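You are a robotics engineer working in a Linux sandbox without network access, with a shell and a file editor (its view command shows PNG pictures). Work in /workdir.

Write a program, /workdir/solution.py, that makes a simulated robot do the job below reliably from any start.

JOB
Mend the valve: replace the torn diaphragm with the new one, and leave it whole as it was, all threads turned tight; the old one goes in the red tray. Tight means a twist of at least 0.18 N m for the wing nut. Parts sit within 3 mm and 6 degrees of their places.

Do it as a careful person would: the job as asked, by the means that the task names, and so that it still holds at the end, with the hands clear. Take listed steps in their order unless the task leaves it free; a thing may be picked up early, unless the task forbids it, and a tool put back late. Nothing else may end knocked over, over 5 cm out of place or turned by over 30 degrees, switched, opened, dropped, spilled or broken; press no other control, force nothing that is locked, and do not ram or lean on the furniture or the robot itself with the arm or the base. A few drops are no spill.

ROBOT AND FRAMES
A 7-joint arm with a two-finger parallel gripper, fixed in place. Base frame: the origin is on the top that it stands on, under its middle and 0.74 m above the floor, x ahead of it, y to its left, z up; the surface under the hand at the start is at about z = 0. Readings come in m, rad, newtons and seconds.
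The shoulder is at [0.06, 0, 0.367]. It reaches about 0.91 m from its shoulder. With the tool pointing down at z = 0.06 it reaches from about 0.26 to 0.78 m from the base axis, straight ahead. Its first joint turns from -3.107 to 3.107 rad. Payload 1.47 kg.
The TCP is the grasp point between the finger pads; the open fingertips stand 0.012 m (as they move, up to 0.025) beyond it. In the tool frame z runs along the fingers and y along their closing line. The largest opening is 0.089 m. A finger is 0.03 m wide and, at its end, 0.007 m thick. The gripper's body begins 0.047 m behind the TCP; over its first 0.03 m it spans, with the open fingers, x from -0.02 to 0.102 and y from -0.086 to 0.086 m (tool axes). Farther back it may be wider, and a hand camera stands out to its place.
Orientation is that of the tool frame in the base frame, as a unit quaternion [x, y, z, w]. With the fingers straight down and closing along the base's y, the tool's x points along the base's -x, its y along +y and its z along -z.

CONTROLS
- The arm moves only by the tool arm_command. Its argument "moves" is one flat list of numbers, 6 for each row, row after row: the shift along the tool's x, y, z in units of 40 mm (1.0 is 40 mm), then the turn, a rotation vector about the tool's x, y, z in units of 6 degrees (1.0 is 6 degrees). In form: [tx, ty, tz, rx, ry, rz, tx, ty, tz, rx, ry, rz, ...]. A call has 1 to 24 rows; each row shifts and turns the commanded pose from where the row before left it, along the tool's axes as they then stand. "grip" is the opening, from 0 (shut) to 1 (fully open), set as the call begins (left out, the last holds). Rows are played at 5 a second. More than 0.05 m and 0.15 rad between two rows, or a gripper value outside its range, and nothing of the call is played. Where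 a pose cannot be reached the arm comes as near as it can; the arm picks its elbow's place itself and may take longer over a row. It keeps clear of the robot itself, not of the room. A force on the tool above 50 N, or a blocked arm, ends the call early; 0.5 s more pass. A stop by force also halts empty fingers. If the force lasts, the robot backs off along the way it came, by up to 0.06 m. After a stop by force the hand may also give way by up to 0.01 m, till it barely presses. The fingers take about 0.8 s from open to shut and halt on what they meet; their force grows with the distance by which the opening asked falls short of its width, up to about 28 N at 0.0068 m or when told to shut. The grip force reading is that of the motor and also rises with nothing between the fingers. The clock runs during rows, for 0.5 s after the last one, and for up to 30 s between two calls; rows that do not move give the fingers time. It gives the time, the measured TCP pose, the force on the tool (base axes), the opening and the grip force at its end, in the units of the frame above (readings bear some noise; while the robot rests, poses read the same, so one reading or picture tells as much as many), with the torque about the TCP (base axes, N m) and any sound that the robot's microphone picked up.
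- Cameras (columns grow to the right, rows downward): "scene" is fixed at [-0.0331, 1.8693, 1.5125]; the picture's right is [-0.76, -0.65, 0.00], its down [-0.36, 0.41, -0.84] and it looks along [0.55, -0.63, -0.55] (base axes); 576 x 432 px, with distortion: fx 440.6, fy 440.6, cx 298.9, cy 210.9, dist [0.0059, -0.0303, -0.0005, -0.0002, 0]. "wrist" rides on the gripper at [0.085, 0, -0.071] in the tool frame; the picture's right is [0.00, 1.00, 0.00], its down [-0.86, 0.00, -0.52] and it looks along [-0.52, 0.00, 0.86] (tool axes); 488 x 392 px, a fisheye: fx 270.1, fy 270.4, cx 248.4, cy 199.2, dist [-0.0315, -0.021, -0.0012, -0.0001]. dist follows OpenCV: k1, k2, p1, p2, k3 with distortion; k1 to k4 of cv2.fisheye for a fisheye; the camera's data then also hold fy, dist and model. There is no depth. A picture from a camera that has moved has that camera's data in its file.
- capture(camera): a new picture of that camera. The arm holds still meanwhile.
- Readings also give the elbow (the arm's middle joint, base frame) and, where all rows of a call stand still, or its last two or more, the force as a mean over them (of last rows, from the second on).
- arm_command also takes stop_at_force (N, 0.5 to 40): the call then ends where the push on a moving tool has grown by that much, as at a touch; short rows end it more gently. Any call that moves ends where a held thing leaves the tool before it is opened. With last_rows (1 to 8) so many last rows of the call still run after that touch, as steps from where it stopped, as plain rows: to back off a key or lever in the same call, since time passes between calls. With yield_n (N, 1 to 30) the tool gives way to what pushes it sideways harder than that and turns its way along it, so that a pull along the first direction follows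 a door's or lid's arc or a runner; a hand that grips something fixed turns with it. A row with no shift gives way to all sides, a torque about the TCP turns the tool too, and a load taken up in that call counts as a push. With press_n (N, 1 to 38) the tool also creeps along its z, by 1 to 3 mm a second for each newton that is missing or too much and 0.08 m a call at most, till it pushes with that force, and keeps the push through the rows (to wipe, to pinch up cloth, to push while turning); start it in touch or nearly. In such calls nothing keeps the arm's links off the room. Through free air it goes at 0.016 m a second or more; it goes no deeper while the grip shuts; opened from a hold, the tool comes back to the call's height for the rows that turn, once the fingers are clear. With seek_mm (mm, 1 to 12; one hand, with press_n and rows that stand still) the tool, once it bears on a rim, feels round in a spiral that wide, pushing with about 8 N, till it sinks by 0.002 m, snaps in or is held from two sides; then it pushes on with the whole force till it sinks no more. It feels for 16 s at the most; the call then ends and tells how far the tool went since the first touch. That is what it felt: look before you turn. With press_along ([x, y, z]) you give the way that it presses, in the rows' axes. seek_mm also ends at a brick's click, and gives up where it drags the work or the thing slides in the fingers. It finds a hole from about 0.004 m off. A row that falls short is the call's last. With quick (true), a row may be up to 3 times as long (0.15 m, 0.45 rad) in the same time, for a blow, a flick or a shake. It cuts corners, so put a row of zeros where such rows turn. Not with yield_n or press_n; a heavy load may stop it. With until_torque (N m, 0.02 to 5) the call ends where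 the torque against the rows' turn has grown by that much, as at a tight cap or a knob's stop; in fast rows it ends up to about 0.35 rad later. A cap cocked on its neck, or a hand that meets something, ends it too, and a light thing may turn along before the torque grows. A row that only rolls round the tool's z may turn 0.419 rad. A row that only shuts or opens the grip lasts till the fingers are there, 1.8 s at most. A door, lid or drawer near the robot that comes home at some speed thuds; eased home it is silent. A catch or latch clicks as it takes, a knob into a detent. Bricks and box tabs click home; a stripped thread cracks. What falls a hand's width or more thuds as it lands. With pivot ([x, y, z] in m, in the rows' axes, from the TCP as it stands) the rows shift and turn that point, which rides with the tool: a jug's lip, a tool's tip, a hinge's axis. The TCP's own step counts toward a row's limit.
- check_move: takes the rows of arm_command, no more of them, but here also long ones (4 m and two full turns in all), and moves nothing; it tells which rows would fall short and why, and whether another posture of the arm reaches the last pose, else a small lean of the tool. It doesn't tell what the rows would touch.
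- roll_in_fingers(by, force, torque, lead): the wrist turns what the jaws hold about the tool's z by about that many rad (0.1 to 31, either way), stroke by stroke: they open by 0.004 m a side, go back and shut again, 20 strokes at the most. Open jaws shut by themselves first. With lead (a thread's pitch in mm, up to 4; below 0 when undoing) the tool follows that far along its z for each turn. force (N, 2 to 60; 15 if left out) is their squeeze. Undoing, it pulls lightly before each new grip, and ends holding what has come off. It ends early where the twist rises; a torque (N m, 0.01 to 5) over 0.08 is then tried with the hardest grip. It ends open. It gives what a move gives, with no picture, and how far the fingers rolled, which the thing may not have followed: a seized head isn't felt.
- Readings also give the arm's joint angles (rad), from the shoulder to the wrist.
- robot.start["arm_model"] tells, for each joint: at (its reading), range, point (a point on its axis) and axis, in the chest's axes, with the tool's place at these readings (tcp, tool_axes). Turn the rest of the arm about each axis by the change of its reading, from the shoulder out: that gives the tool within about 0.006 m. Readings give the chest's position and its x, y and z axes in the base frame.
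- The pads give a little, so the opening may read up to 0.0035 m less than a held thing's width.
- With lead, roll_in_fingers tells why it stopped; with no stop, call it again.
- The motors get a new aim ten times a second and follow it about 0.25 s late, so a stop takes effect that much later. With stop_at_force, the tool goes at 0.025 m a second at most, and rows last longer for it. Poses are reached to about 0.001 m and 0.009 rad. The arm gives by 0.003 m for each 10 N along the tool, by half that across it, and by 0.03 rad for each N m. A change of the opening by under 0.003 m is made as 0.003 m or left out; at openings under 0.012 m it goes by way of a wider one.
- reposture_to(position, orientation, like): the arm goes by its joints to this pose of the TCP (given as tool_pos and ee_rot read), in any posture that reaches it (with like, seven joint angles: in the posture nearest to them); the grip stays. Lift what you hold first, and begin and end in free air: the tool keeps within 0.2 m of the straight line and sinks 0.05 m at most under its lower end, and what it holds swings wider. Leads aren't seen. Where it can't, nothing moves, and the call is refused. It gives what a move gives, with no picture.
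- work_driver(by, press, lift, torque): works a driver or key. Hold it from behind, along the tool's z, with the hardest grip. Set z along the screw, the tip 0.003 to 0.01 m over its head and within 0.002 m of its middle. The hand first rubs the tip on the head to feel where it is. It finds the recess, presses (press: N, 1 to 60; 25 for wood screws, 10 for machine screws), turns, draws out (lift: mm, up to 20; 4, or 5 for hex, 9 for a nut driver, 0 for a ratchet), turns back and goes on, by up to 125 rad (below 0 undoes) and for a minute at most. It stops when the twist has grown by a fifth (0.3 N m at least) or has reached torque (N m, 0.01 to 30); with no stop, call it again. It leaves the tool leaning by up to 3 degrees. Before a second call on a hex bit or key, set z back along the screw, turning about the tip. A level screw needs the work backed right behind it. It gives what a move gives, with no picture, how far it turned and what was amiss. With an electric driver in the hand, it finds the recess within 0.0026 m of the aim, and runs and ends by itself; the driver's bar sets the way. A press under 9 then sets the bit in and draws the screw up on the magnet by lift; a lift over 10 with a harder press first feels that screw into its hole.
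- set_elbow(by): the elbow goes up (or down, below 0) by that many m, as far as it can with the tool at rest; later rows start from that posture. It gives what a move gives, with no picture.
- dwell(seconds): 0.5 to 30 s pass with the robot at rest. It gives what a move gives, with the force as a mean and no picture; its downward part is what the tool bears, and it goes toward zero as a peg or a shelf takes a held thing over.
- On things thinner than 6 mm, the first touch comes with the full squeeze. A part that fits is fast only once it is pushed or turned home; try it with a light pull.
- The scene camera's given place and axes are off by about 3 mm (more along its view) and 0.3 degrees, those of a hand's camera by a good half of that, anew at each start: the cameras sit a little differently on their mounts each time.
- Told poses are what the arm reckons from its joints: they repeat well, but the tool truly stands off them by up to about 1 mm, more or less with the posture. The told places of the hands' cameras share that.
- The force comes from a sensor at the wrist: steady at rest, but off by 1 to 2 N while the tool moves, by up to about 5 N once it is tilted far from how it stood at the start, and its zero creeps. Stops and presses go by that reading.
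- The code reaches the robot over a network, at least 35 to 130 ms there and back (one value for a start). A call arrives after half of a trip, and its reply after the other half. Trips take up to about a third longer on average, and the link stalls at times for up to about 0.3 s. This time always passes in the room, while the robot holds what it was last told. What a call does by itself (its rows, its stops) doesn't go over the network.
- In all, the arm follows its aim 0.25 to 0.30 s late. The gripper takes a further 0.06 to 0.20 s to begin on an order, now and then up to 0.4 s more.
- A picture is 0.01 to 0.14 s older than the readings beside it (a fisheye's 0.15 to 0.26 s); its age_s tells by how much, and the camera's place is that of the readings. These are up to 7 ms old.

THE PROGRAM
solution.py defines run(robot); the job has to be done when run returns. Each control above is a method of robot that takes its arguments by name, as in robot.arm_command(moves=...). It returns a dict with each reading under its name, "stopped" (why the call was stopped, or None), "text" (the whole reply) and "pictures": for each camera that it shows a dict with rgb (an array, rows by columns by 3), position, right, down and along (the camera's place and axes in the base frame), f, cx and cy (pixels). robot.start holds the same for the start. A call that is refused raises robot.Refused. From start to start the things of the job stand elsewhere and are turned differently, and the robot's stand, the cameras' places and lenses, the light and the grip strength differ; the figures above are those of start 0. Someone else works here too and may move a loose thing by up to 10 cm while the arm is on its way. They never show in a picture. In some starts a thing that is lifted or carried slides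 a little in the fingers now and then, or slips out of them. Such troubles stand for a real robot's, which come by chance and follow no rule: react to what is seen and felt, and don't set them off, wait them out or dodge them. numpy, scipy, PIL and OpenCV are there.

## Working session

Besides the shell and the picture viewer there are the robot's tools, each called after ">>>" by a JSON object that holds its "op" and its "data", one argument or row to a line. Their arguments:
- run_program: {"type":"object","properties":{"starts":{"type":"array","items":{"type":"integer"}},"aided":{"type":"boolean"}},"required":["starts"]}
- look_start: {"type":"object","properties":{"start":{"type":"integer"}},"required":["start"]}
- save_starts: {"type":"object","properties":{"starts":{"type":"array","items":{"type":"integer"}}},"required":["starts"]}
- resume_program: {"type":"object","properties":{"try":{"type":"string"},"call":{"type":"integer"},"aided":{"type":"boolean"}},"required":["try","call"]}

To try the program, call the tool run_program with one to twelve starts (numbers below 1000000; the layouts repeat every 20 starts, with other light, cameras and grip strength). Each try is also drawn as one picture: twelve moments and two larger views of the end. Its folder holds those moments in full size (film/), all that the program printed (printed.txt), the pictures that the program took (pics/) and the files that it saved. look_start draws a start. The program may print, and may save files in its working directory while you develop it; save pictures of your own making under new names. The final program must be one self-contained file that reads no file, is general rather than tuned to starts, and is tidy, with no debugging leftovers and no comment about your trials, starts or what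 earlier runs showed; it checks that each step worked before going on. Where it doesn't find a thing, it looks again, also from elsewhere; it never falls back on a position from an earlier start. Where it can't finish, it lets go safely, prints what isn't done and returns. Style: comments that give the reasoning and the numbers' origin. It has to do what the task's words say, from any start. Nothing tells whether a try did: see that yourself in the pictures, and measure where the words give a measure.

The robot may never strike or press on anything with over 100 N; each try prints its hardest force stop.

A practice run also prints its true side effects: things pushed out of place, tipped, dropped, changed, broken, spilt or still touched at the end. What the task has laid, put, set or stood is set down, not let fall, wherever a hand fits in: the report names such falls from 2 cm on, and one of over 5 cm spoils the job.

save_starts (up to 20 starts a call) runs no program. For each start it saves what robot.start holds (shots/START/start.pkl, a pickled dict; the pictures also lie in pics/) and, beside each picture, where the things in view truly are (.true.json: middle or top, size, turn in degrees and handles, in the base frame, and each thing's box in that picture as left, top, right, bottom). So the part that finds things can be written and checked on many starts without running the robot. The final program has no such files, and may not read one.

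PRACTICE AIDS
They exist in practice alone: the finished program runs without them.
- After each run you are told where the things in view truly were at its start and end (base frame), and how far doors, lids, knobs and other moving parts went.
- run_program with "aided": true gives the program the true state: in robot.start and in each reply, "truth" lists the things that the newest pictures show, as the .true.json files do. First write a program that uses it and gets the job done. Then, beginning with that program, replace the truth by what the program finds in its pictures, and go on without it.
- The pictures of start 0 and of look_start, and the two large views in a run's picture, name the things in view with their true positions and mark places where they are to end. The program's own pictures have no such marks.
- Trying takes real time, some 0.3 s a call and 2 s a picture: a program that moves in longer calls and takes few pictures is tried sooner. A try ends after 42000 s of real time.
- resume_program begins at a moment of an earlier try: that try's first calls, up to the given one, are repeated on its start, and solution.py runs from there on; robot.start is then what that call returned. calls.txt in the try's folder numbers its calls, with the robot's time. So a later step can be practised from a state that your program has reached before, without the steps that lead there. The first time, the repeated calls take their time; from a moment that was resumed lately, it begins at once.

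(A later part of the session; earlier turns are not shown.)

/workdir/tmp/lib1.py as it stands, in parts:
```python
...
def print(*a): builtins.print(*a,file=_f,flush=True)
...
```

```bash
cd /workdir && cat src/a_head.py src/b_vision.py src/c_arm.py tmp/devlog.py tmp/dev.py tmp/mont.py
```

```text
import cv2
import numpy as np
from scipy.spatial.transform import Rotation

MM = 0.001
DEG = np.pi / 180
UP = np.array([0.0, 0.0, 1.0])

# The wrist camera's nominal seat in the tool frame (columns: right, down, along).
CAMERA_AT = np.array([0.085, 0.0, -0.0713])
CAMERA_AXES = np.array([[0.0, -0.85648, -0.51618], [1.0, 0.0, 0.0], [0.0, -0.51618, 0.85648]])
SHOULDER_X = 0.06
FULL_OPENING = 0.0888
ROW_SHIFT, ROW_TURN = 0.04, 6 * DEG


# --------------------------------------------------------------------------
# Geometry
# --------------------------------------------------------------------------

def about_z(angle):
    c, s = np.cos(angle), np.sin(angle)
    return np.array([[c, -s, 0.0], [s, c, 0.0], [0.0, 0.0, 1.0]])


def wrap(angle, period=2 * np.pi):
    return (angle + period / 2) % period - period / 2


def unit(v):
    return v / np.maximum(np.linalg.norm(v, axis=-1, keepdims=True), 1e-12)


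class Solid:
    """A box, or a cylinder about its own z, placed in some frame (m)."""

    def __init__(self, is_round, middle, half, axes=np.eye(3), paint=None):
        self.is_round, self.paint = is_round, paint
        self.middle, self.half, self.axes = np.array(middle, float), np.array(half, float), axes

    def moved(self, turn, shift):
        return Solid(self.is_round, turn @ self.middle + shift, self.half, turn @ self.axes, self.paint)

    def outline(self, eye, spacing):
        """Points on the edges that may show from the eye, with their tangents."""
        eye = (eye - self.middle) @ self.axes
        points, tangents = [], []

        def line(start, end):
            count = max(2, int(np.linalg.norm(end - start) / spacing))
            points.append(start + np.outer((np.arange(count) + 0.5) / count, end - start))
            tangents.append(np.tile(unit(end - start), (count, 1)))

        if self.is_round:
            radius, height = self.half[0], self.half[2]
            angle = np.linspace(0, 2 * np.pi, max(12, int(2 * np.pi * radius / spacing)), endpoint=False)
            c, s = np.cos(angle), np.sin(angle)
            for end in (-height, height):
                points.append(np.column_stack([radius * c, radius * s, 0 * c + end]))
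                tangents.append(np.column_stack([-s, c, 0 * c]))
            spread = np.arccos(min(1.0, radius / max(np.hypot(eye[0], eye[1]), 1e-9)))
            for side in np.arctan2(eye[1], eye[0]) + np.array([-spread, spread]):
                foot = np.array([radius * np.cos(side), radius * np.sin(side), -height])
                line(foot, foot * [1, 1, -1])
        else:
            for along in range(3):
                for a, b in ((1, 1), (1, -1), (-1, 1), (-1, -1)):
                    start = self.half * np.roll([-1, a, b], along)
                    line(start, start * np.roll([-1, 1, 1], along))
        return np.vstack(points) @ self.axes.T + self.middle, np.vstack(tangents) @ self.axes.T

    def entry(self, eye, rays, grow=0.0):
        """At what multiple of each ray from the eye the solid begins; inf where it is missed."""
        eye, rays, half = (eye - self.middle) @ self.axes, rays @ self.axes, self.half + grow
        rays = np.where(np.abs(rays) < 1e-12, 1e-12, rays)
        one, other = (-half - eye) / rays, (half - eye) / rays
        near, far = np.minimum(one, other), np.maximum(one, other)
        if self.is_round:
            a, b = (rays[:, :2] ** 2).sum(1), rays[:, :2] @ eye[:2]
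            square = b * b - a * (eye[:2] @ eye[:2] - half[0] ** 2)
            root = np.sqrt(np.maximum(square, 0.0))
            near[:, 0] = near[:, 1] = np.where(square > 0, (-b - root) / a, np.inf)
            far[:, 0] = far[:, 1] = (-b + root) / a
        near, far = near.max(1), far.min(1)
        return np.where((near < far) & (far > 0), near, np.inf)


def box(x0, x1, y0, y1, z0, z1, paint=None):
    """A box between the given faces (mm)."""
    low, high = np.array([x0, y0, z0]) * MM, np.array([x1, y1, z1]) * MM
    return Solid(False, (low + high) / 2, np.abs(high - low) / 2, paint=paint)


def post(diameter, z0, z1, paint=None, x=0.0):
    """An upright cylinder (mm)."""
    half = np.array([diameter, diameter, z1 - z0]) * MM / 2
    return Solid(True, np.array([x, 0, (z0 + z1) / 2]) * MM, half, paint=paint)


def pipe(diameter, y0, y1, z, paint=None):
    """A cylinder that lies along y (mm)."""
    half = np.array([diameter, diameter, abs(y1 - y0)]) * MM / 2
    axes = np.array([[1.0, 0, 0], [0, 0, 1], [0, -1, 0]])
    return Solid(True, np.array([0, (y0 + y1) / 2, z]) * MM, half, axes, paint)


def placed(solids, turn, shift):
    return [solid.moved(turn, shift) for solid in solids]


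def tip_depth(gap):
    """How far the fingertips stand beyond the TCP; found by touching the bench at these openings."""
    return np.interp(gap, np.array([0, 13, 27, 40, 53, 70, 89]) * MM,
                     np.array([24.5, 25, 25, 24.1, 22.4, 18.6, 12.2]) * MM)


def finger_solids(gap):
    """Both fingers in the tool frame: the 30 x 7 mm ends, and the wider linkage behind them."""
    tip, inner = tip_depth(gap) / MM, gap / MM / 2
    solids = []
    for side in (-1, 1):
        solids.append(box(-15, 15, side * inner, side * (inner + 7), tip - 60, tip))
        solids.append(box(-15, 15, side * inner, side * (inner + 13), tip - 60, tip - 17))
        solids.append(box(-20, 20, side * inner, side * (inner + 45), tip - 90, tip - 42))
    return solids


# --------------------------------------------------------------------------
# Pictures
# --------------------------------------------------------------------------

class View:
    """A wrist picture, with the camera's place corrected by the calibration of its mount."""

    def __init__(self, picture, gap, mount):
        self.picture, self.gap = picture, gap
        told = np.column_stack([picture['right'], picture['down'], picture['along']])
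        # The camera's axes are told to four decimals, so they also give the best tool pose.
        self.tool_axes = Rotation.from_matrix(told @ CAMERA_AXES.T).as_matrix()
        self.tool = np.array(picture['position']) - self.tool_axes @ CAMERA_AT
        self.hand = placed(finger_solids(gap), self.tool_axes, self.tool)
        self.remount(mount)
        self.rgb = cv2.GaussianBlur(picture['rgb'].astype(np.float32), (0, 0), 0.7)

    def remount(self, mount):
        """mount: the camera's shift and rotation vector from its nominal seat, in tool axes."""
        self.eye = self.tool + self.tool_axes @ (CAMERA_AT + mount[:3])
        self.axes = self.tool_axes @ Rotation.from_rotvec(mount[3:6]).as_matrix() @ CAMERA_AXES

    def project(self, points):
        lens = self.picture
        local = (points - self.eye) @ self.axes
        off = np.maximum(np.hypot(local[..., 0], local[..., 1]), 1e-12)
        angle = np.minimum(np.arctan2(off, local[..., 2]), 1.4)
        scale = angle * np.polyval([*lens['dist'][3::-1], 1.0], angle ** 2) / off
        return np.stack([lens['cx'] + lens['f'] * scale * local[..., 0],
                         lens['cy'] + lens['fy'] * scale * local[..., 1]], -1)

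    def rays(self, pixels):
        lens = self.picture
        flat = (np.asarray(pixels, float) - [lens['cx'], lens['cy']]) / [lens['f'], lens['fy']]
        bent = np.maximum(np.linalg.norm(flat, axis=-1, keepdims=True), 1e-12)
        angle = bent
        for _ in range(6):
            angle = bent / np.polyval([*lens['dist'][3::-1], 1.0], np.minimum(angle, 1.4) ** 2)
        return np.concatenate([flat / bent * np.sin(angle), np.cos(angle)], -1) @ self.axes.T

    def on_level(self, pixels, z):
        rays = self.rays(pixels)
        return self.eye + rays * (z - self.eye[2]) / np.minimum(rays[..., 2:], -1e-6)

    def shows(self, points, fingers=2 * MM):
        """Which points lie in the picture, clear of its dark corners, the hand's body and the fingers."""
        pixels = self.project(points)
        height, width = self.rgb.shape[:2]
        clear = (pixels > 6).all(1) & (pixels[:, 0] < width - 6) & (pixels[:, 1] < height - 50)
        clear &= np.linalg.norm(pixels - [width / 2, height / 2], axis=1) < 0.51 * width
        for solid in self.hand:
            clear &= solid.entry(self.eye, points - self.eye, fingers) > 1
        return clear

    def sample(self, pixels, image=None):
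        image = self.rgb if image is None else image
        flat = np.asarray(pixels, np.float32).reshape(-1, 2)
        # cv2.remap wants a map of fewer than 32767 rows and columns.
        padded = np.zeros((-(-max(len(flat), 1) // 1024) * 1024, 2), np.float32)
        padded[:len(flat)] = flat
        values = cv2.remap(image, padded.reshape(-1, 1024, 2), None, cv2.INTER_LINEAR,
                           borderMode=cv2.BORDER_REPLICATE)
        return values.reshape(len(padded), -1)[:len(flat)].reshape(*np.shape(pixels)[:-1], -1)

    def edges(self, solids, others=(), spacing=1.5 * MM, fingers=2 * MM):
        """The solids' visible edge points, and the edges' normals in the picture."""
        parts = [solid.outline(self.eye, spacing) for solid in solids]
        points, tangents = np.vstack([p[0] for p in parts]), np.vstack([p[1] for p in parts])
        seen = self.shows(points, fingers)
        for solid in [*solids, *others]:
            seen &= solid.entry(self.eye, points - self.eye, -0.05 * MM) > 1
        along = unit(self.project(points + 0.1 * MM * tangents) - self.project(points))
        return points[seen], along[seen, ::-1] * [1, -1], seen

    def snap_to_edges(self, points, normals, reach):
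        """Where the picture's edge crosses each normal, within reach (px), and how sure that is."""
        steps = np.arange(-reach - 1.0, reach + 1.01, 0.5)
        start = self.project(points)
        line = start[:, None] + steps[None, :, None] * normals[:, None]
        side = normals[:, None, ::-1] * [1, -1]
        colour = sum(self.sample(line + k * side) for k in (-1, 0, 1)) / 3
        # The root of the grey level evens out edges in light and in shade.
        colour = np.sqrt(colour + 8)
        slope = np.linalg.norm(colour[:, 2:] - colour[:, :-2], axis=2)
        before, middle, after = slope[:, :-2], slope[:, 1:-1], slope[:, 2:]
        steps = steps[2:-2]
        merit = np.where((middle >= before) & (middle > after), middle, 0.0)
        merit = np.sqrt(merit) * np.exp(-0.5 * (steps / (0.7 * reach)) ** 2)
        best = (np.arange(len(points)), merit.argmax(1))
        curve = np.minimum(before[best] - 2 * middle[best] + after[best], -1e-6)
        shift = steps[best[1]] + 0.5 * np.clip(0.5 * (before[best] - after[best]) / curve, -0.5, 0.5)
        sure = np.where(merit[best] > 0, np.clip((middle[best] - 0.15) / 0.6, 0, 1), 0.0)
        return start + shift[:, None] * normals, sure


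# --------------------------------------------------------------------------
# The arm
# --------------------------------------------------------------------------

class Trouble(Exception):
    """A step that did not work."""


def pointing_down(yaw, lean=0.0):
    """Tool axes with the camera's side towards yaw; lean tips the fingers towards that side."""
    return about_z(yaw) @ np.diag([1.0, -1.0, -1.0]) @ Rotation.from_rotvec([0, lean, 0]).as_matrix()


def yaw_of(axes):
    return np.arctan2(axes[1, 0], axes[0, 0])


def bearing(point):
    """Direction of a point from the first joint's axis. With the camera turned that way the
    last joint is in the middle of its range of +-175 degrees."""
    return np.arctan2(point[1], point[0] - SHOULDER_X)


class Arm:
    """Turns poses in the base frame into rows. Rows count from the commanded pose, which the
    robot doesn't tell, so it is tracked here and pulled towards the measured one in free air."""

    def __init__(self, robot):
        self.robot, self.now = robot, robot.start
        self.aim, self.aim_axes = self.position, self.axes
        self.mount = np.zeros(6)

    @property
    def position(self):
        return np.array(self.now['tool_pos'], float)

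    @property
    def axes(self):
        return Rotation.from_quat(self.now['ee_rot']).as_matrix()

    @property
    def force(self):
        return np.array(self.now['force'], float)

    @property
    def gap(self):
        return self.now['finger_gap']

    def play(self, rows, opening=None, **options):
        if opening is not None:
            options['grip'] = float(np.clip(opening / FULL_OPENING, 0, 1))
        self.now = self.robot.arm_command(moves=[float(x) for row in rows for x in row], **options)
        return self.now['stopped']

    def rest(self, rows=3, opening=None):
        """Stand still, to let the fingers move or to get the force as a mean."""
        self.play([[0] * 6] * rows, opening)
        return self.force

    def move(self, position, axes=None, step=40 * MM, free=True, **options):
        """Go in a straight line, rolling the way that keeps the last joint in its range.
        Returns why the robot stopped short, or None."""
        position = np.array(position, float)
        axes = self.aim_axes if axes is None else axes
        start, start_axes = self.aim, self.aim_axes
        here, there = bearing(start), bearing(position)
        roll = there + wrap(yaw_of(axes) - there) - here - wrap(yaw_of(start_axes) - here)
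        if abs(wrap(yaw_of(axes) - yaw_of(start_axes))) < 20 * DEG:
            roll = wrap(roll)
        tilt = Rotation.from_matrix((about_z(roll) @ start_axes).T @ axes).as_rotvec()
        # A row may turn 0.15 rad, or 0.419 rad if it only rolls.
        turns = (abs(roll) + np.linalg.norm(tilt)) / 0.14
        count = max(1, int(np.ceil(max(np.linalg.norm(position - start) / step, turns))))
        stages = [about_z(roll * t) @ start_axes @ Rotation.from_rotvec(tilt * t).as_matrix()
                  for t in np.linspace(0, 1, count + 1)]
        rows = [[*(a.T @ (position - start) / count / ROW_SHIFT), *(Rotation.from_matrix(a.T @ b).as_rotvec() / ROW_TURN)]
                for a, b in zip(stages, stages[1:])]
        self.aim, self.aim_axes = position, axes
        for first in range(0, count, 24):
            stopped = self.play(rows[first:first + 24], **options)
            if stopped:
                way = unit(position - start)
                self.aim = start + way * (way @ (self.position - start))
                if 'line' not in stopped or turns > 0.1:
                    self.aim, self.aim_axes = self.position, self.axes
                return stopped
        if free:
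            # Poses scatter by up to 1 mm and 0.009 rad; more than that is a drift of the tracked pose.
            miss = self.position - self.aim
            twist = Rotation.from_matrix(self.aim_axes.T @ self.axes).as_rotvec()
            self.aim = self.aim + miss * (1.0 if np.linalg.norm(miss) > 1.8 * MM else 0.3)
            self.aim_axes = self.aim_axes @ Rotation.from_rotvec(
                twist * (1.0 if np.linalg.norm(twist) > 0.012 else 0.3)).as_matrix()
        return None

    def reposture(self, position, axes):
        """Go by the joints into the elbow-up posture."""
        roll = wrap(bearing(position) - yaw_of(axes))
        self.now = self.robot.reposture_to(
            position=[float(x) for x in position], orientation=Rotation.from_matrix(axes).as_quat().tolist(),
            like=[float(bearing(position)), 0.2, 0.0, 2.2, 0.0, 0.7, float(roll)])
        self.aim, self.aim_axes = np.array(position, float), axes

    def look(self):
        """A picture. It is up to 0.26 s old, which the 0.5 s of rest after each move covers."""
        self.now = {**self.now, **self.robot.capture(camera='wrist')}
        return View(self.now['pictures']['wrist'], self.gap, self.mount)


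import pickle, builtins
_f=open('log.txt','w')
np.set_printoptions(precision=4,suppress=True,linewidth=220)
def log(*a): builtins.print(*a,file=_f,flush=True)
def st(a,t=''):
    l=a.now
    log(t,'t',l['time_s'],'p',l['tool_pos'],'yaw %.1f'%np.degrees(yaw_of(a.axes)),'F',l['force'],'M',l['moment'],'gap',l['finger_gap'],(l['stopped'] or '')[:60])
def snap(a,name):
    v=a.look(); pickle.dump(dict(pic=v.picture,gap=v.gap,truth=a.now.get('truth')),open(name+'.pkl','wb')); return v
def tru(a,name):
    return [t for t in a.now['truth'] if name in t['name']]
import pickle,glob,sys
exec(open('/workdir/src/a_head.py').read()+open('/workdir/src/b_vision.py').read())
np.set_printoptions(precision=3,suppress=True,linewidth=200)
from scipy.optimize import least_squares
def draw(v,pts,sc=3,crop=None,col=(0,255,0),im=None):
    if im is None: im=cv2.resize(v.picture['rgb'][:,:,::-1].copy(),None,fx=sc,fy=sc,interpolation=cv2.INTER_CUBIC)
    for u in v.project(pts):
        cv2.circle(im,tuple(np.round((u+0.5)*sc-0.5).astype(int)),1,col,-1)
    return im
def tile(ims,cols,f):
    ims=list(ims)
    while len(ims)%cols: ims.append(ims[0]*0)
    cv2.imwrite(f,np.vstack([np.hstack(ims[i:i+cols]) for i in range(0,len(ims),cols)]))
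import sys,pickle,cv2,numpy as np
# usage: mont.py out cols scale crop(x0,y0,x1,y1|-) files...
out,cols,sc,crop=sys.argv[1],int(sys.argv[2]),float(sys.argv[3]),sys.argv[4]
ims=[]
for f in sys.argv[5:]:
    im=pickle.load(open(f,'rb'))['pic']['rgb'][:,:,::-1] if f.endswith('pkl') else cv2.imread(f)
    if crop!='-':
        x0,y0,x1,y1=map(int,crop.split(',')); im=im[y0:y1,x0:x1]
    im=cv2.resize(im,None,fx=sc,fy=sc,interpolation=cv2.INTER_CUBIC)
    cv2.putText(im,f.split('/')[-1][:-4],(5,15),0,.5,(0,255,0),1); ims.append(im)
while len(ims)%cols: ims.append(ims[0]*0)
cv2.imwrite(out,np.vstack([np.hstack(ims[i:i+cols]) for i in range(0,len(ims),cols)]))
```

```bash
cd /workdir && cat tmp/m.py tmp/fitdims.py; ls runs runs/015_start7; python3 tmp/mont.py tmp/o.png 3 1.3 - runs/015_start{7,14,13,3,0,16}/s0.pkl
```

```text
def run(robot):
    a=Arm(robot)
    a.move([*a.position[:2],max(a.position[2],0.34)])
    a.reposture([0.47,-0.08,0.34],pointing_down(0)); st(a,'survey'); log(a.now['joint angles']); snap(a,'s0')
    b=tru(a,'valve body')[0]; V=np.array([*b['centre'][:2],0]); psi=b['yaw']*DEG
    D=np.array([*tru(a,'new diaph')[0]['centre'][:2],0])
    a.move([0.47,0.1,0.34],pointing_down(0)); snap(a,'s1')
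    az=bearing(V)
    for i,(dy,back,z,lean) in enumerate([(-135,0.02,0.16,0),(-45,0.02,0.16,0),(45,0.02,0.16,0),(135,0.02,0.16,0),(90,0.06,0.20,0),(0,0.06,0.20,0),(-90,0.06,0.2,0),(-90,-0.03,0.16,-0.45),(0,0.04,0.15,0.4)]):
        R=pointing_down(az+dy*DEG,lean); a.move(V+UP*z-back*about_z(az+dy*DEG)[:,0],R); snap(a,'k%d'%i)
    log(a.now['joint angles'])
    R=pointing_down(az)
    a.move(V+UP*0.15,R,opening=0); a.move(V+UP*0.135,step=0.0015,stop_at_force=3); st(a,'captop')
    a.move(V+UP*0.155,R); a.rest(3,0.044); a.move(V+UP*0.1325,R); a.rest(4,0); st(a,'grip')
    for k in range(8):
        a.move(a.aim+UP*0.0008,free=False); st(a,'pull')
    a.move(V+UP*0.13,step=0.001,stop_at_force=12,free=False); st(a,'push'); log(a.now['text'].split('\n')[-2:])
    a.rest(3,0.044); a.move(V+UP*0.2,R)
    for dy in [0,90,-90,170]:
        R=pointing_down(bearing(D)+dy*DEG)
        rows=[[*(a.aim_axes.T@(D+UP*0.15-a.aim)/0.04),*(Rotation.from_matrix(a.aim_axes.T@R).as_rotvec()/ROW_TURN)],[0,0,0.113/0.04,0,0,0]]
        r=robot.check_move(moves=[float(x) for q in rows for x in q]); log(dy,r['text'])
exec(open('tmp/dev.py').read())
D=dict(px=75,py=55,pz=12,bd=42,bz=45,ro=33,ri=28,rz=49,ax=52,ay=9,az0=12,az1=22,pd=11,sd=5,sx=42.5,td=13,ty=-52,tz=28,kd=22,ky=48,kz=28,bnd=42,tube=15,cd=34,capd=24,bx=55,by=17,hole=17)
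def model(d,st):
    m=[box(-d['px'],d['px'],-d['py'],d['py'],0,d['pz']),post(d['bd'],d['pz'],d['bz']),box(-d['ax'],d['ax'],-d['ay'],d['ay'],d['az0'],d['az1']),
       pipe(d['td'],-15,d['ty'],d['tz']),pipe(d['kd'],15,d['ky'],d['kz'])]
    for s in(-1,1): m+=[post(d['pd'],d['az1'],69,x=s*d['sx']),post(d['sd'],69,85,x=s*d['sx'])]
    occ=[]
    if st<=1: m+=[post(d['ro'],d['bz'],d['rz'])]
    if st==1: occ+=[post(16,45,63),post(9,45,85)]
    if st>=2: m+=[post(d['bnd'],45,69),post(d['tube'],69,113)]
    if st>=3: m+=[box(-d['bx'],d['bx'],-d['by'],d['by'],69,75)]
    if st>=4: occ+=[post(30,75,91,x=-43),post(30,75,91,x=43)]
    if st>=5: m+=[post(d['cd'],75,105)]; occ+=[box(-9,9,-28,0,78,100)]
    if st>=6: m+=[post(d['capd'],106,118)]
    return m,occ
S=[('011/a1',1,.008),('011/a2',1,.03),('011/b0',0,.008),('011/b3',0,0),('011/c0',0,.03),('010/b0',2,.089),('010/c0',1,.089),('010/c1',1,.089),('010/c2',1,.089),('009/d0',3,.053),('006/c0',4,.089),('006/c1',4,.089),('006/c2',4,.089),('006/a0',6,.044),('006/b0',5,.053),('007/a2',4,.039),('007/a3',4,.04),('013/a0',1,.03),('013/a2',2,.035),('013/a3',3,.046)]
views=[(View(pickle.load(open('runs/%s_start17/%s.pkl'%tuple(n.split('/')),'rb'))['pic'],g,np.zeros(6)),st) for n,st,g in S]
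keys=[k for k in D if k not in('ri','hole','az0')]
x=np.r_[0.501,-0.0447,np.radians(-167.6),np.zeros(6),[D[k] for k in keys]]
x0=x.copy()
def state(x): 
    d=dict(D); d.update(zip(keys,x[9:])); return d
def fixed_outline(sol,eye,ns):
    return sol.outline(eye,ns)
def build(x,v,st):
    m,occ=model(state(x),st); R=about_z(x[2]); t=np.r_[x[:2],0]
    return placed(m,R,t),placed(occ,R,t)
for it,reach in enumerate([7,6,5,4,3,3,2,2,2]):
    obs=[]
    for v,st in views:
        v.remount(x[3:9]); m,occ=build(x,v,st)
        for i,s in enumerate(m):
            P,N,seen=v.edges([s],[o for j,o in enumerate(m) if j!=i]+occ)
            if not len(P): continue
            q,w=v.snap_to_edges(P,N,reach)
            loc=(P-s.middle)@s.axes/s.half
            obs.append((v,st,i,loc,N,q,w))
    def res(x):
        out=[];last=None
        for v,st,i,loc,N,q,w in obs:
            if v is not last: v.remount(x[3:9]); m,_=build(x,v,st); last=v
            s=m[i]; P=(loc*s.half)@s.axes.T+s.middle
            out.append(((v.project(P)-q)*N).sum(1)*np.sqrt(w))
        return np.concatenate(out)
    sc=np.r_[1e-3,1e-3,1e-2,[1e-3]*3,[2e-3]*3,np.ones(len(keys))]
    r=res(x); J=np.column_stack([(res(x+np.eye(len(x))[k]*sc[k]*0.01)-r)/0.01 for k in range(len(x))])
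    dx=np.zeros(len(x)); pr=np.r_[0,0,0,[1.]*6,[.3]*len(keys)]
    for _ in range(5):
        e=r+J@dx; w=1/(1+(e/(0.25*reach))**2)
        dx=np.linalg.solve(J.T@(J*w[:,None])+np.diag(pr)+1e-6*np.eye(len(x)),-J.T@(w*r)-pr*(x-x0)/sc)
    x=x+dx*sc; print(it,len(r),np.median(abs(r)).round(3))
print(x[:2]*1e3,np.degrees(x[2]),x[3:9]*1e3); print({k:round(float(v),1) for k,v in state(x).items()})
ims=[]
for k in [3,4,8,5,13,9]:
    v,st=views[k]; v.remount(x[3:9]); m,occ=build(x,v,st); P,N,_=v.edges(m,occ,2*MM)
    im=draw(v,P); P,N,_=View.edges(type('F',(),dict(eye=v.eye,project=v.project,shows=lambda s,p,f:np.ones(len(p),bool)))(),v.hand[:2]+v.hand[3:5],spacing=2*MM); im=draw(v,P,im=im,col=(0,0,255))
    ims.append(im[240:900,410:1070])
tile(ims,3,'tmp/a.png')
runs:
002_start1
003_start15
004_start17
005_start17
006_start17
007_start17
008_start17
009_start17
010_start17
011_start17
012_start17
013_start17
014_start17
015_start0
015_start13
015_start14
015_start16
015_start3
015_start7

runs/015_start7:
calls.txt
film
film.png
k0.pkl
k1.pkl
k2.pkl
k3.pkl
k4.pkl
k5.pkl
k6.pkl
k7.pkl
k8.pkl
log.txt
pics
printed.txt
s0.pkl
s1.pkl
solution.py
```

View /workdir/tmp/o.png

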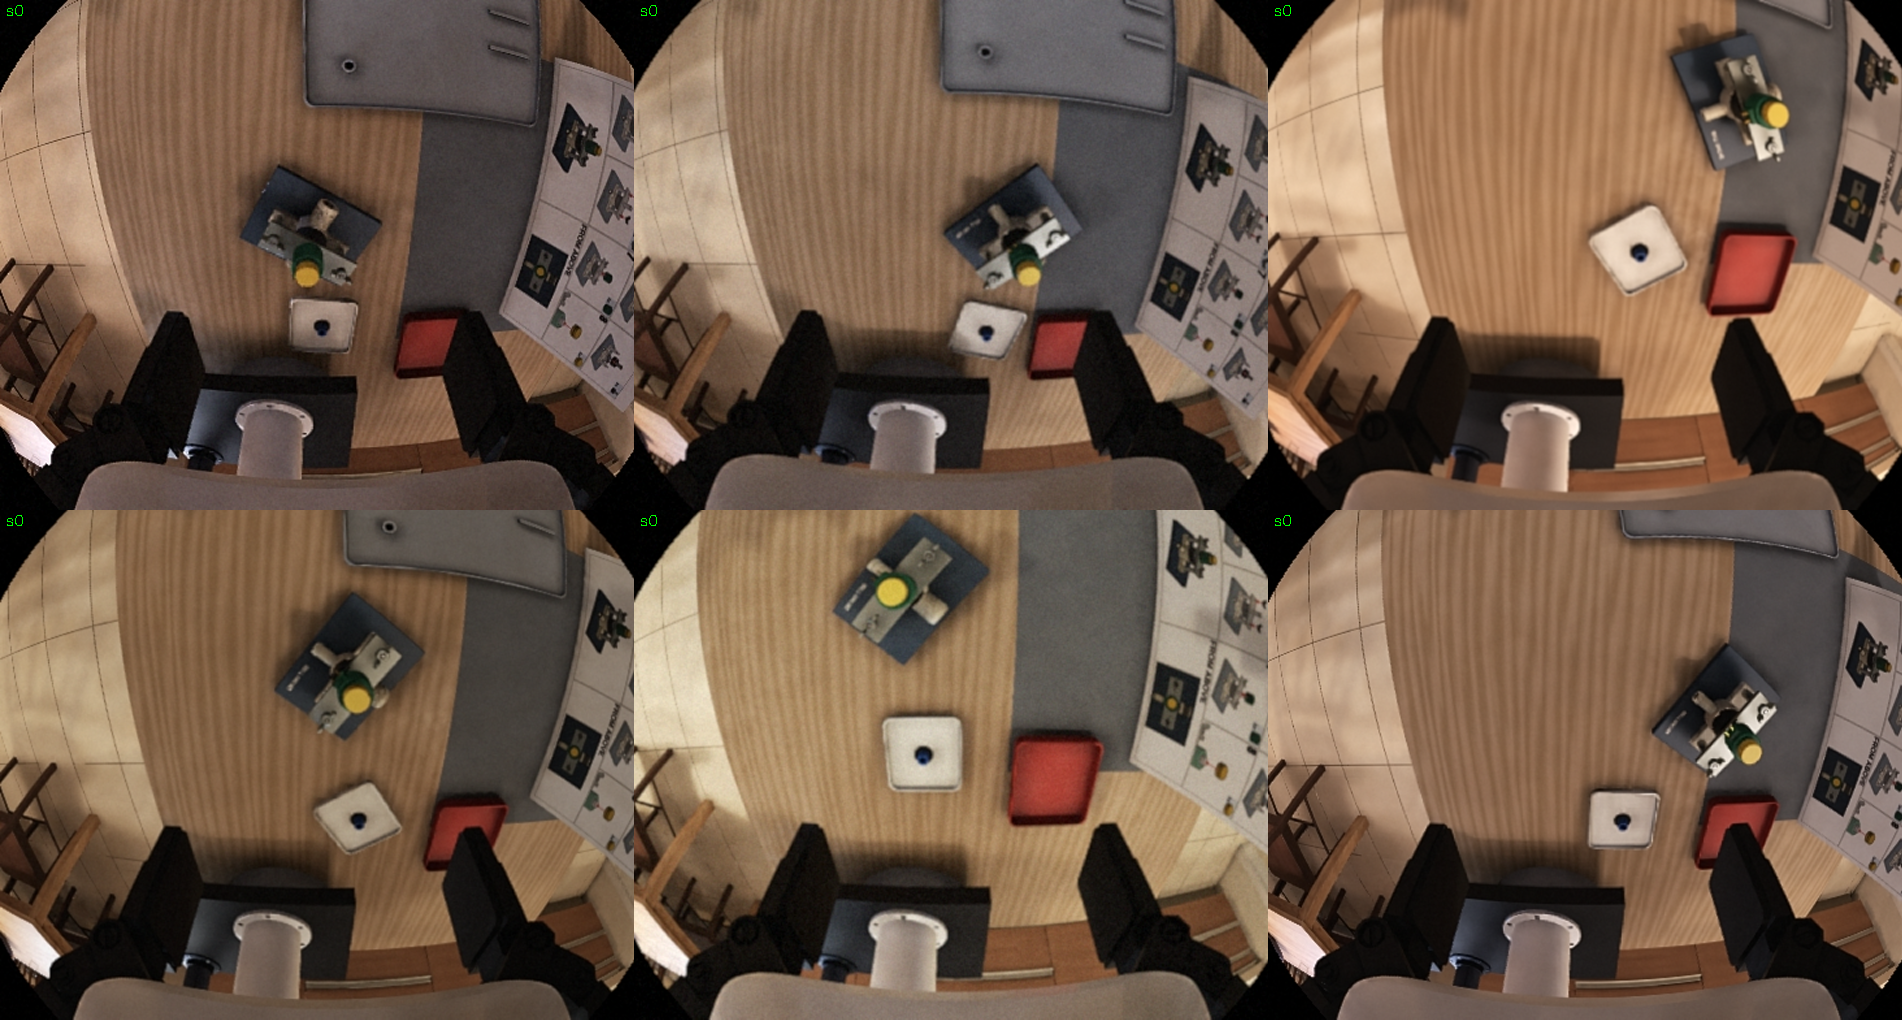

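```bash
cd /workdir && python3 tmp/mont.py tmp/o.png 3 1.3 - runs/015_start3/k{0,1,2,3,4,5,6,7,8}.pkl; cat runs/015_start3/log.txt | cut -c1-250; python3 -c "
import pickle
d=pickle.load(open('runs/015_start3/k0.pkl','rb'))
for t in d['truth']: print(t)
print({k:v for k,v in d['pic'].items() if k!='rgb'})
"
```

```text
survey t 4.7 p [0.4704, -0.0801, 0.3401] yaw 0.2 F [0.0, 0.1, 0.4] M [-0.02, 0.01, 0.0] gap 0.0888 
[-0.23, -0.178, 0.035, 2.194, 0.007, 1.126, -0.202]
[-0.813, -0.042, 0.44, 2.925, -0.361, -0.15, 0.274]
captop t 37.0 p [0.4492, -0.1102, 0.1426] yaw -15.9 F [-0.4, 0.4, 1.1] M [-0.06, 0.03, 0.0] gap 0.0 stopped in row 8: the force on the tool changed by as much a
grip t 42.3 p [0.4485, -0.1101, 0.1318] yaw -15.9 F [-1.9, 0.0, 0.5] M [-0.03, 0.05, 0.0] gap 0.0236 
pull t 43.1 p [0.4486, -0.1101, 0.1318] yaw -15.9 F [-2.5, 0.1, 0.5] M [-0.04, 0.04, 0.0] gap 0.0236 
pull t 43.8 p [0.4486, -0.1101, 0.1318] yaw -15.9 F [-2.3, -0.6, -1.6] M [-0.04, 0.04, 0.0] gap 0.0236 
pull t 44.6 p [0.4496, -0.11, 0.1352] yaw -16.0 F [-4.0, -0.2, 0.0] M [-0.04, 0.06, 0.0] gap 0.0236 
pull t 45.4 p [0.4496, -0.1101, 0.1353] yaw -16.0 F [-3.5, 0.3, -0.7] M [-0.05, 0.04, -0.01] gap 0.0236 
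pull t 46.1 p [0.4495, -0.1103, 0.1364] yaw -16.0 F [-3.0, 0.5, -0.7] M [-0.05, 0.06, -0.01] gap 0.0236 
pull t 47.1 p [0.4495, -0.1098, 0.137] yaw -15.9 F [-0.3, 0.3, 0.1] M [-0.05, -0.06, -0.01] gap 0.0236 
pull t 47.8 p [0.4494, -0.1096, 0.1381] yaw -15.9 F [-0.2, 0.3, 0.0] M [-0.04, -0.03, 0.0] gap 0.0236 
pull t 48.6 p [0.4496, -0.1098, 0.1392] yaw -15.9 F [-0.1, 0.2, -0.1] M [-0.02, -0.02, 0.0] gap 0.0236 
push t 51.0 p [0.4493, -0.1102, 0.1327] yaw -15.9 F [-3.0, 0.7, 7.4] M [0.02, 0.08, 0.01] gap 0.0236 
['chest position: [-0.0001, -0.0001, 0.367]', 'chest axes: [[1.0, 0.0, 0.0001], [0.0, 1.0, 0.0], [-0.0001, 0.0, 1.0]]']
0 every row is in reach
90 every row is in reach
-90 every row is in reach
170 every row is in reach
{'name': 'fill valve body', 'centre': [0.449, -0.11, 0.043], 'size': [0.15, 0.11, 0.085], 'yaw': 142.0, 'tilt': 0, 'foot_top_z': [0.0, 0.085]}
{'name': 'new diaphragm', 'centre': [0.223, -0.134, 0.013], 'size': [0.026, 0.026, 0.018], 'yaw': -147.0, 'tilt': 0, 'foot_top_z': [0.004, 0.022]}
{'name': 'valve bonnet', 'centre': [0.449, -0.11, 0.079], 'size': [0.042, 0.042, 0.068], 'yaw': 142.0, 'tilt': 0, 'foot_top_z': [0.045, 0.113]}
{'name': 'clamp bracket', 'centre': [0.449, -0.11, 0.072], 'size': [0.11, 0.034, 0.006], 'yaw': 142.0, 'tilt': 0, 'foot_top_z': [0.069, 0.075]}
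{'name': 'solenoid coil', 'centre': [0.452, -0.106, 0.09], 'size': [0.034, 0.044, 0.03], 'yaw': 142.0, 'tilt': 0, 'foot_top_z': [0.075, 0.105]}
{'name': 'wing nut', 'centre': [0.483, -0.136, 0.083], 'size': [0.028, 0.012, 0.016], 'yaw': 142.0, 'tilt': 0, 'foot_top_z': [0.075, 0.091]}
{'name': 'wing nut', 'centre': [0.415, -0.084, 0.083], 'size': [0.028, 0.012, 0.016], 'yaw': 142.0, 'tilt': 0, 'foot_top_z': [0.075, 0.091]}
{'name': 'coil cap', 'centre': [0.449, -0.11, 0.112], 'size': [0.024, 0.024, 0.012], 'yaw': 142.0, 'tilt': 0, 'foot_top_z': [0.106, 0.118]}
{'name': 'white spares tray', 'centre': [0.223, -0.134, 0.006], 'size': [0.11, 0.1, 0.012], 'yaw': -147.0, 'tilt': 0, 'foot_top_z': [0.0, 0.012]}
{'name': 'grey work tray', 'centre': [0.696, -0.249, 0.008], 'size': [0.24, 0.3, 0.015], 'yaw': -179.0, 'tilt': 0, 'foot_top_z': [0.0, 0.015]}
{'name': 'dishwasher sump', 'centre': [0.46, -0.04, -0.157], 'size': [0.27, 0.205, 0.055], 'yaw': 0.0, 'tilt': 0, 'foot_top_z': [-0.185, -0.13]}
{'name': 'red tray', 'centre': [0.189, -0.311, 0.013], 'size': [0.14, 0.12, 0.025], 'yaw': 180.0, 'tilt': 0, 'foot_top_z': [0.0, 0.025]}
{'name': 'valve leaflet', 'centre': [0.462, -0.53, 0.133], 'size': [0.42, 0.193, 0.265], 'yaw': 176.0, 'tilt': 0, 'foot_top_z': [0.0, 0.265]}
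{'position': array([ 0.3922, -0.1421,  0.2304]), 'right': array([-0.4867,  0.8736,  0.0034]), 'down': array([0.7485, 0.4149, 0.5173]), 'along': array([ 0.4505,  0.2542, -0.8557]), 'f': 270.1, 'cx': 248.4, 'cy': 199.2, 'fy': 270.4, 'dist': array([-0.0315, -0.021 , -0.0012, -0.0001]), 'model': 'fisheye', 'age_s': 0.178}
```

View /workdir/tmp/o.png

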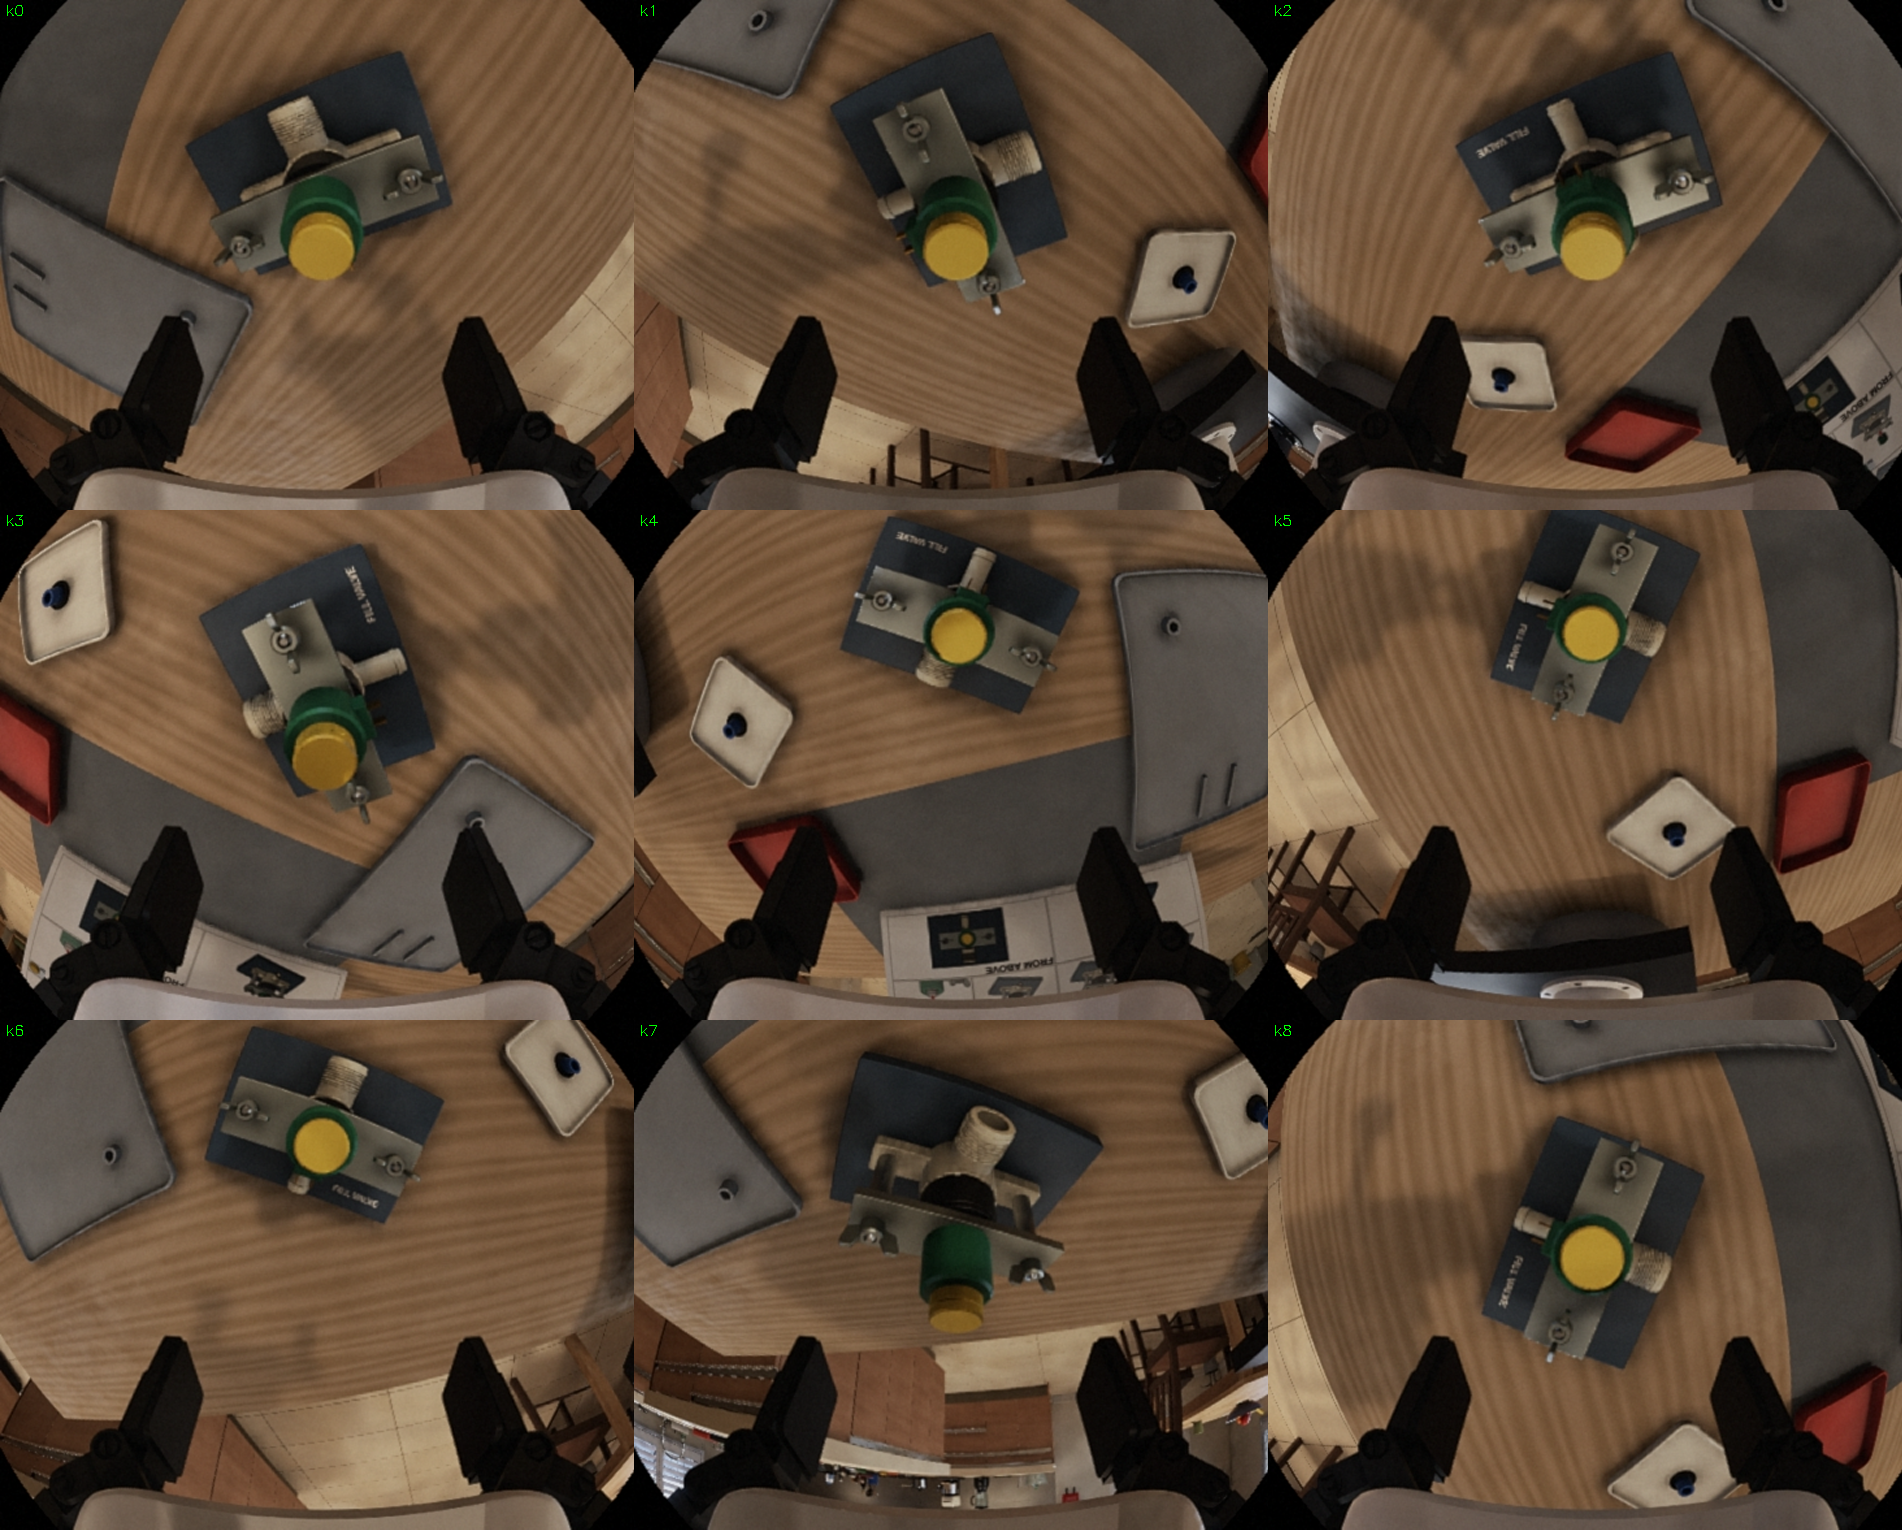

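```bash
cd /workdir && ls runs/0{04,06,07,09,10,11,12,13,14}_start17/*.pkl | tr '\n' ' '; python3 tmp/mont.py tmp/o.png 5 0.8 - runs/0{09,10,11,13}_start17/*.pkl
```

```text
runs/004_start17/d0.pkl runs/004_start17/d1.pkl runs/004_start17/d2.pkl runs/004_start17/l0.pkl runs/004_start17/l1.pkl runs/004_start17/l2.pkl runs/004_start17/l3.pkl runs/004_start17/l4.pkl runs/004_start17/l5.pkl runs/004_start17/l6.pkl runs/004_start17/t0.pkl runs/004_start17/t1.pkl runs/004_start17/t2.pkl runs/004_start17/t3.pkl runs/004_start17/t4.pkl runs/006_start17/a0.pkl runs/006_start17/a1.pkl runs/006_start17/a2.pkl runs/006_start17/a3.pkl runs/006_start17/a4.pkl runs/006_start17/b0.pkl runs/006_start17/b1.pkl runs/006_start17/b2.pkl runs/006_start17/c0.pkl runs/006_start17/c1.pkl runs/006_start17/c2.pkl runs/006_start17/last.pkl runs/007_start17/a0.pkl runs/007_start17/a1.pkl runs/007_start17/a2.pkl runs/007_start17/a3.pkl runs/007_start17/last.pkl runs/009_start17/a0.pkl runs/009_start17/a1.pkl runs/009_start17/b0.pkl runs/009_start17/b1.pkl runs/009_start17/c0.pkl runs/009_start17/c1.pkl runs/009_start17/d0.pkl runs/009_start17/last.pkl runs/010_start17/a0.pkl runs/010_start17/a1.pkl runs/010_start17/a2.pkl runs/010_start17/b0.pkl runs/010_start17/b1.pkl runs/010_start17/b2.pkl runs/010_start17/c0.pkl runs/010_start17/c1.pkl runs/010_start17/c2.pkl runs/010_start17/last.pkl runs/011_start17/a0.pkl runs/011_start17/a1.pkl runs/011_start17/a2.pkl runs/011_start17/a3.pkl runs/011_start17/b0.pkl runs/011_start17/b1.pkl runs/011_start17/b2.pkl runs/011_start17/b3.pkl runs/011_start17/c0.pkl runs/011_start17/last.pkl runs/012_start17/a45.pkl runs/012_start17/a50.pkl runs/012_start17/a55.pkl runs/012_start17/a60.pkl runs/012_start17/a65.pkl runs/012_start17/last.pkl runs/013_start17/a0.pkl runs/013_start17/a1.pkl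 runs/013_start17/a2.pkl runs/013_start17/a3.pkl runs/013_start17/last.pkl runs/014_start17/last.pkl 
```

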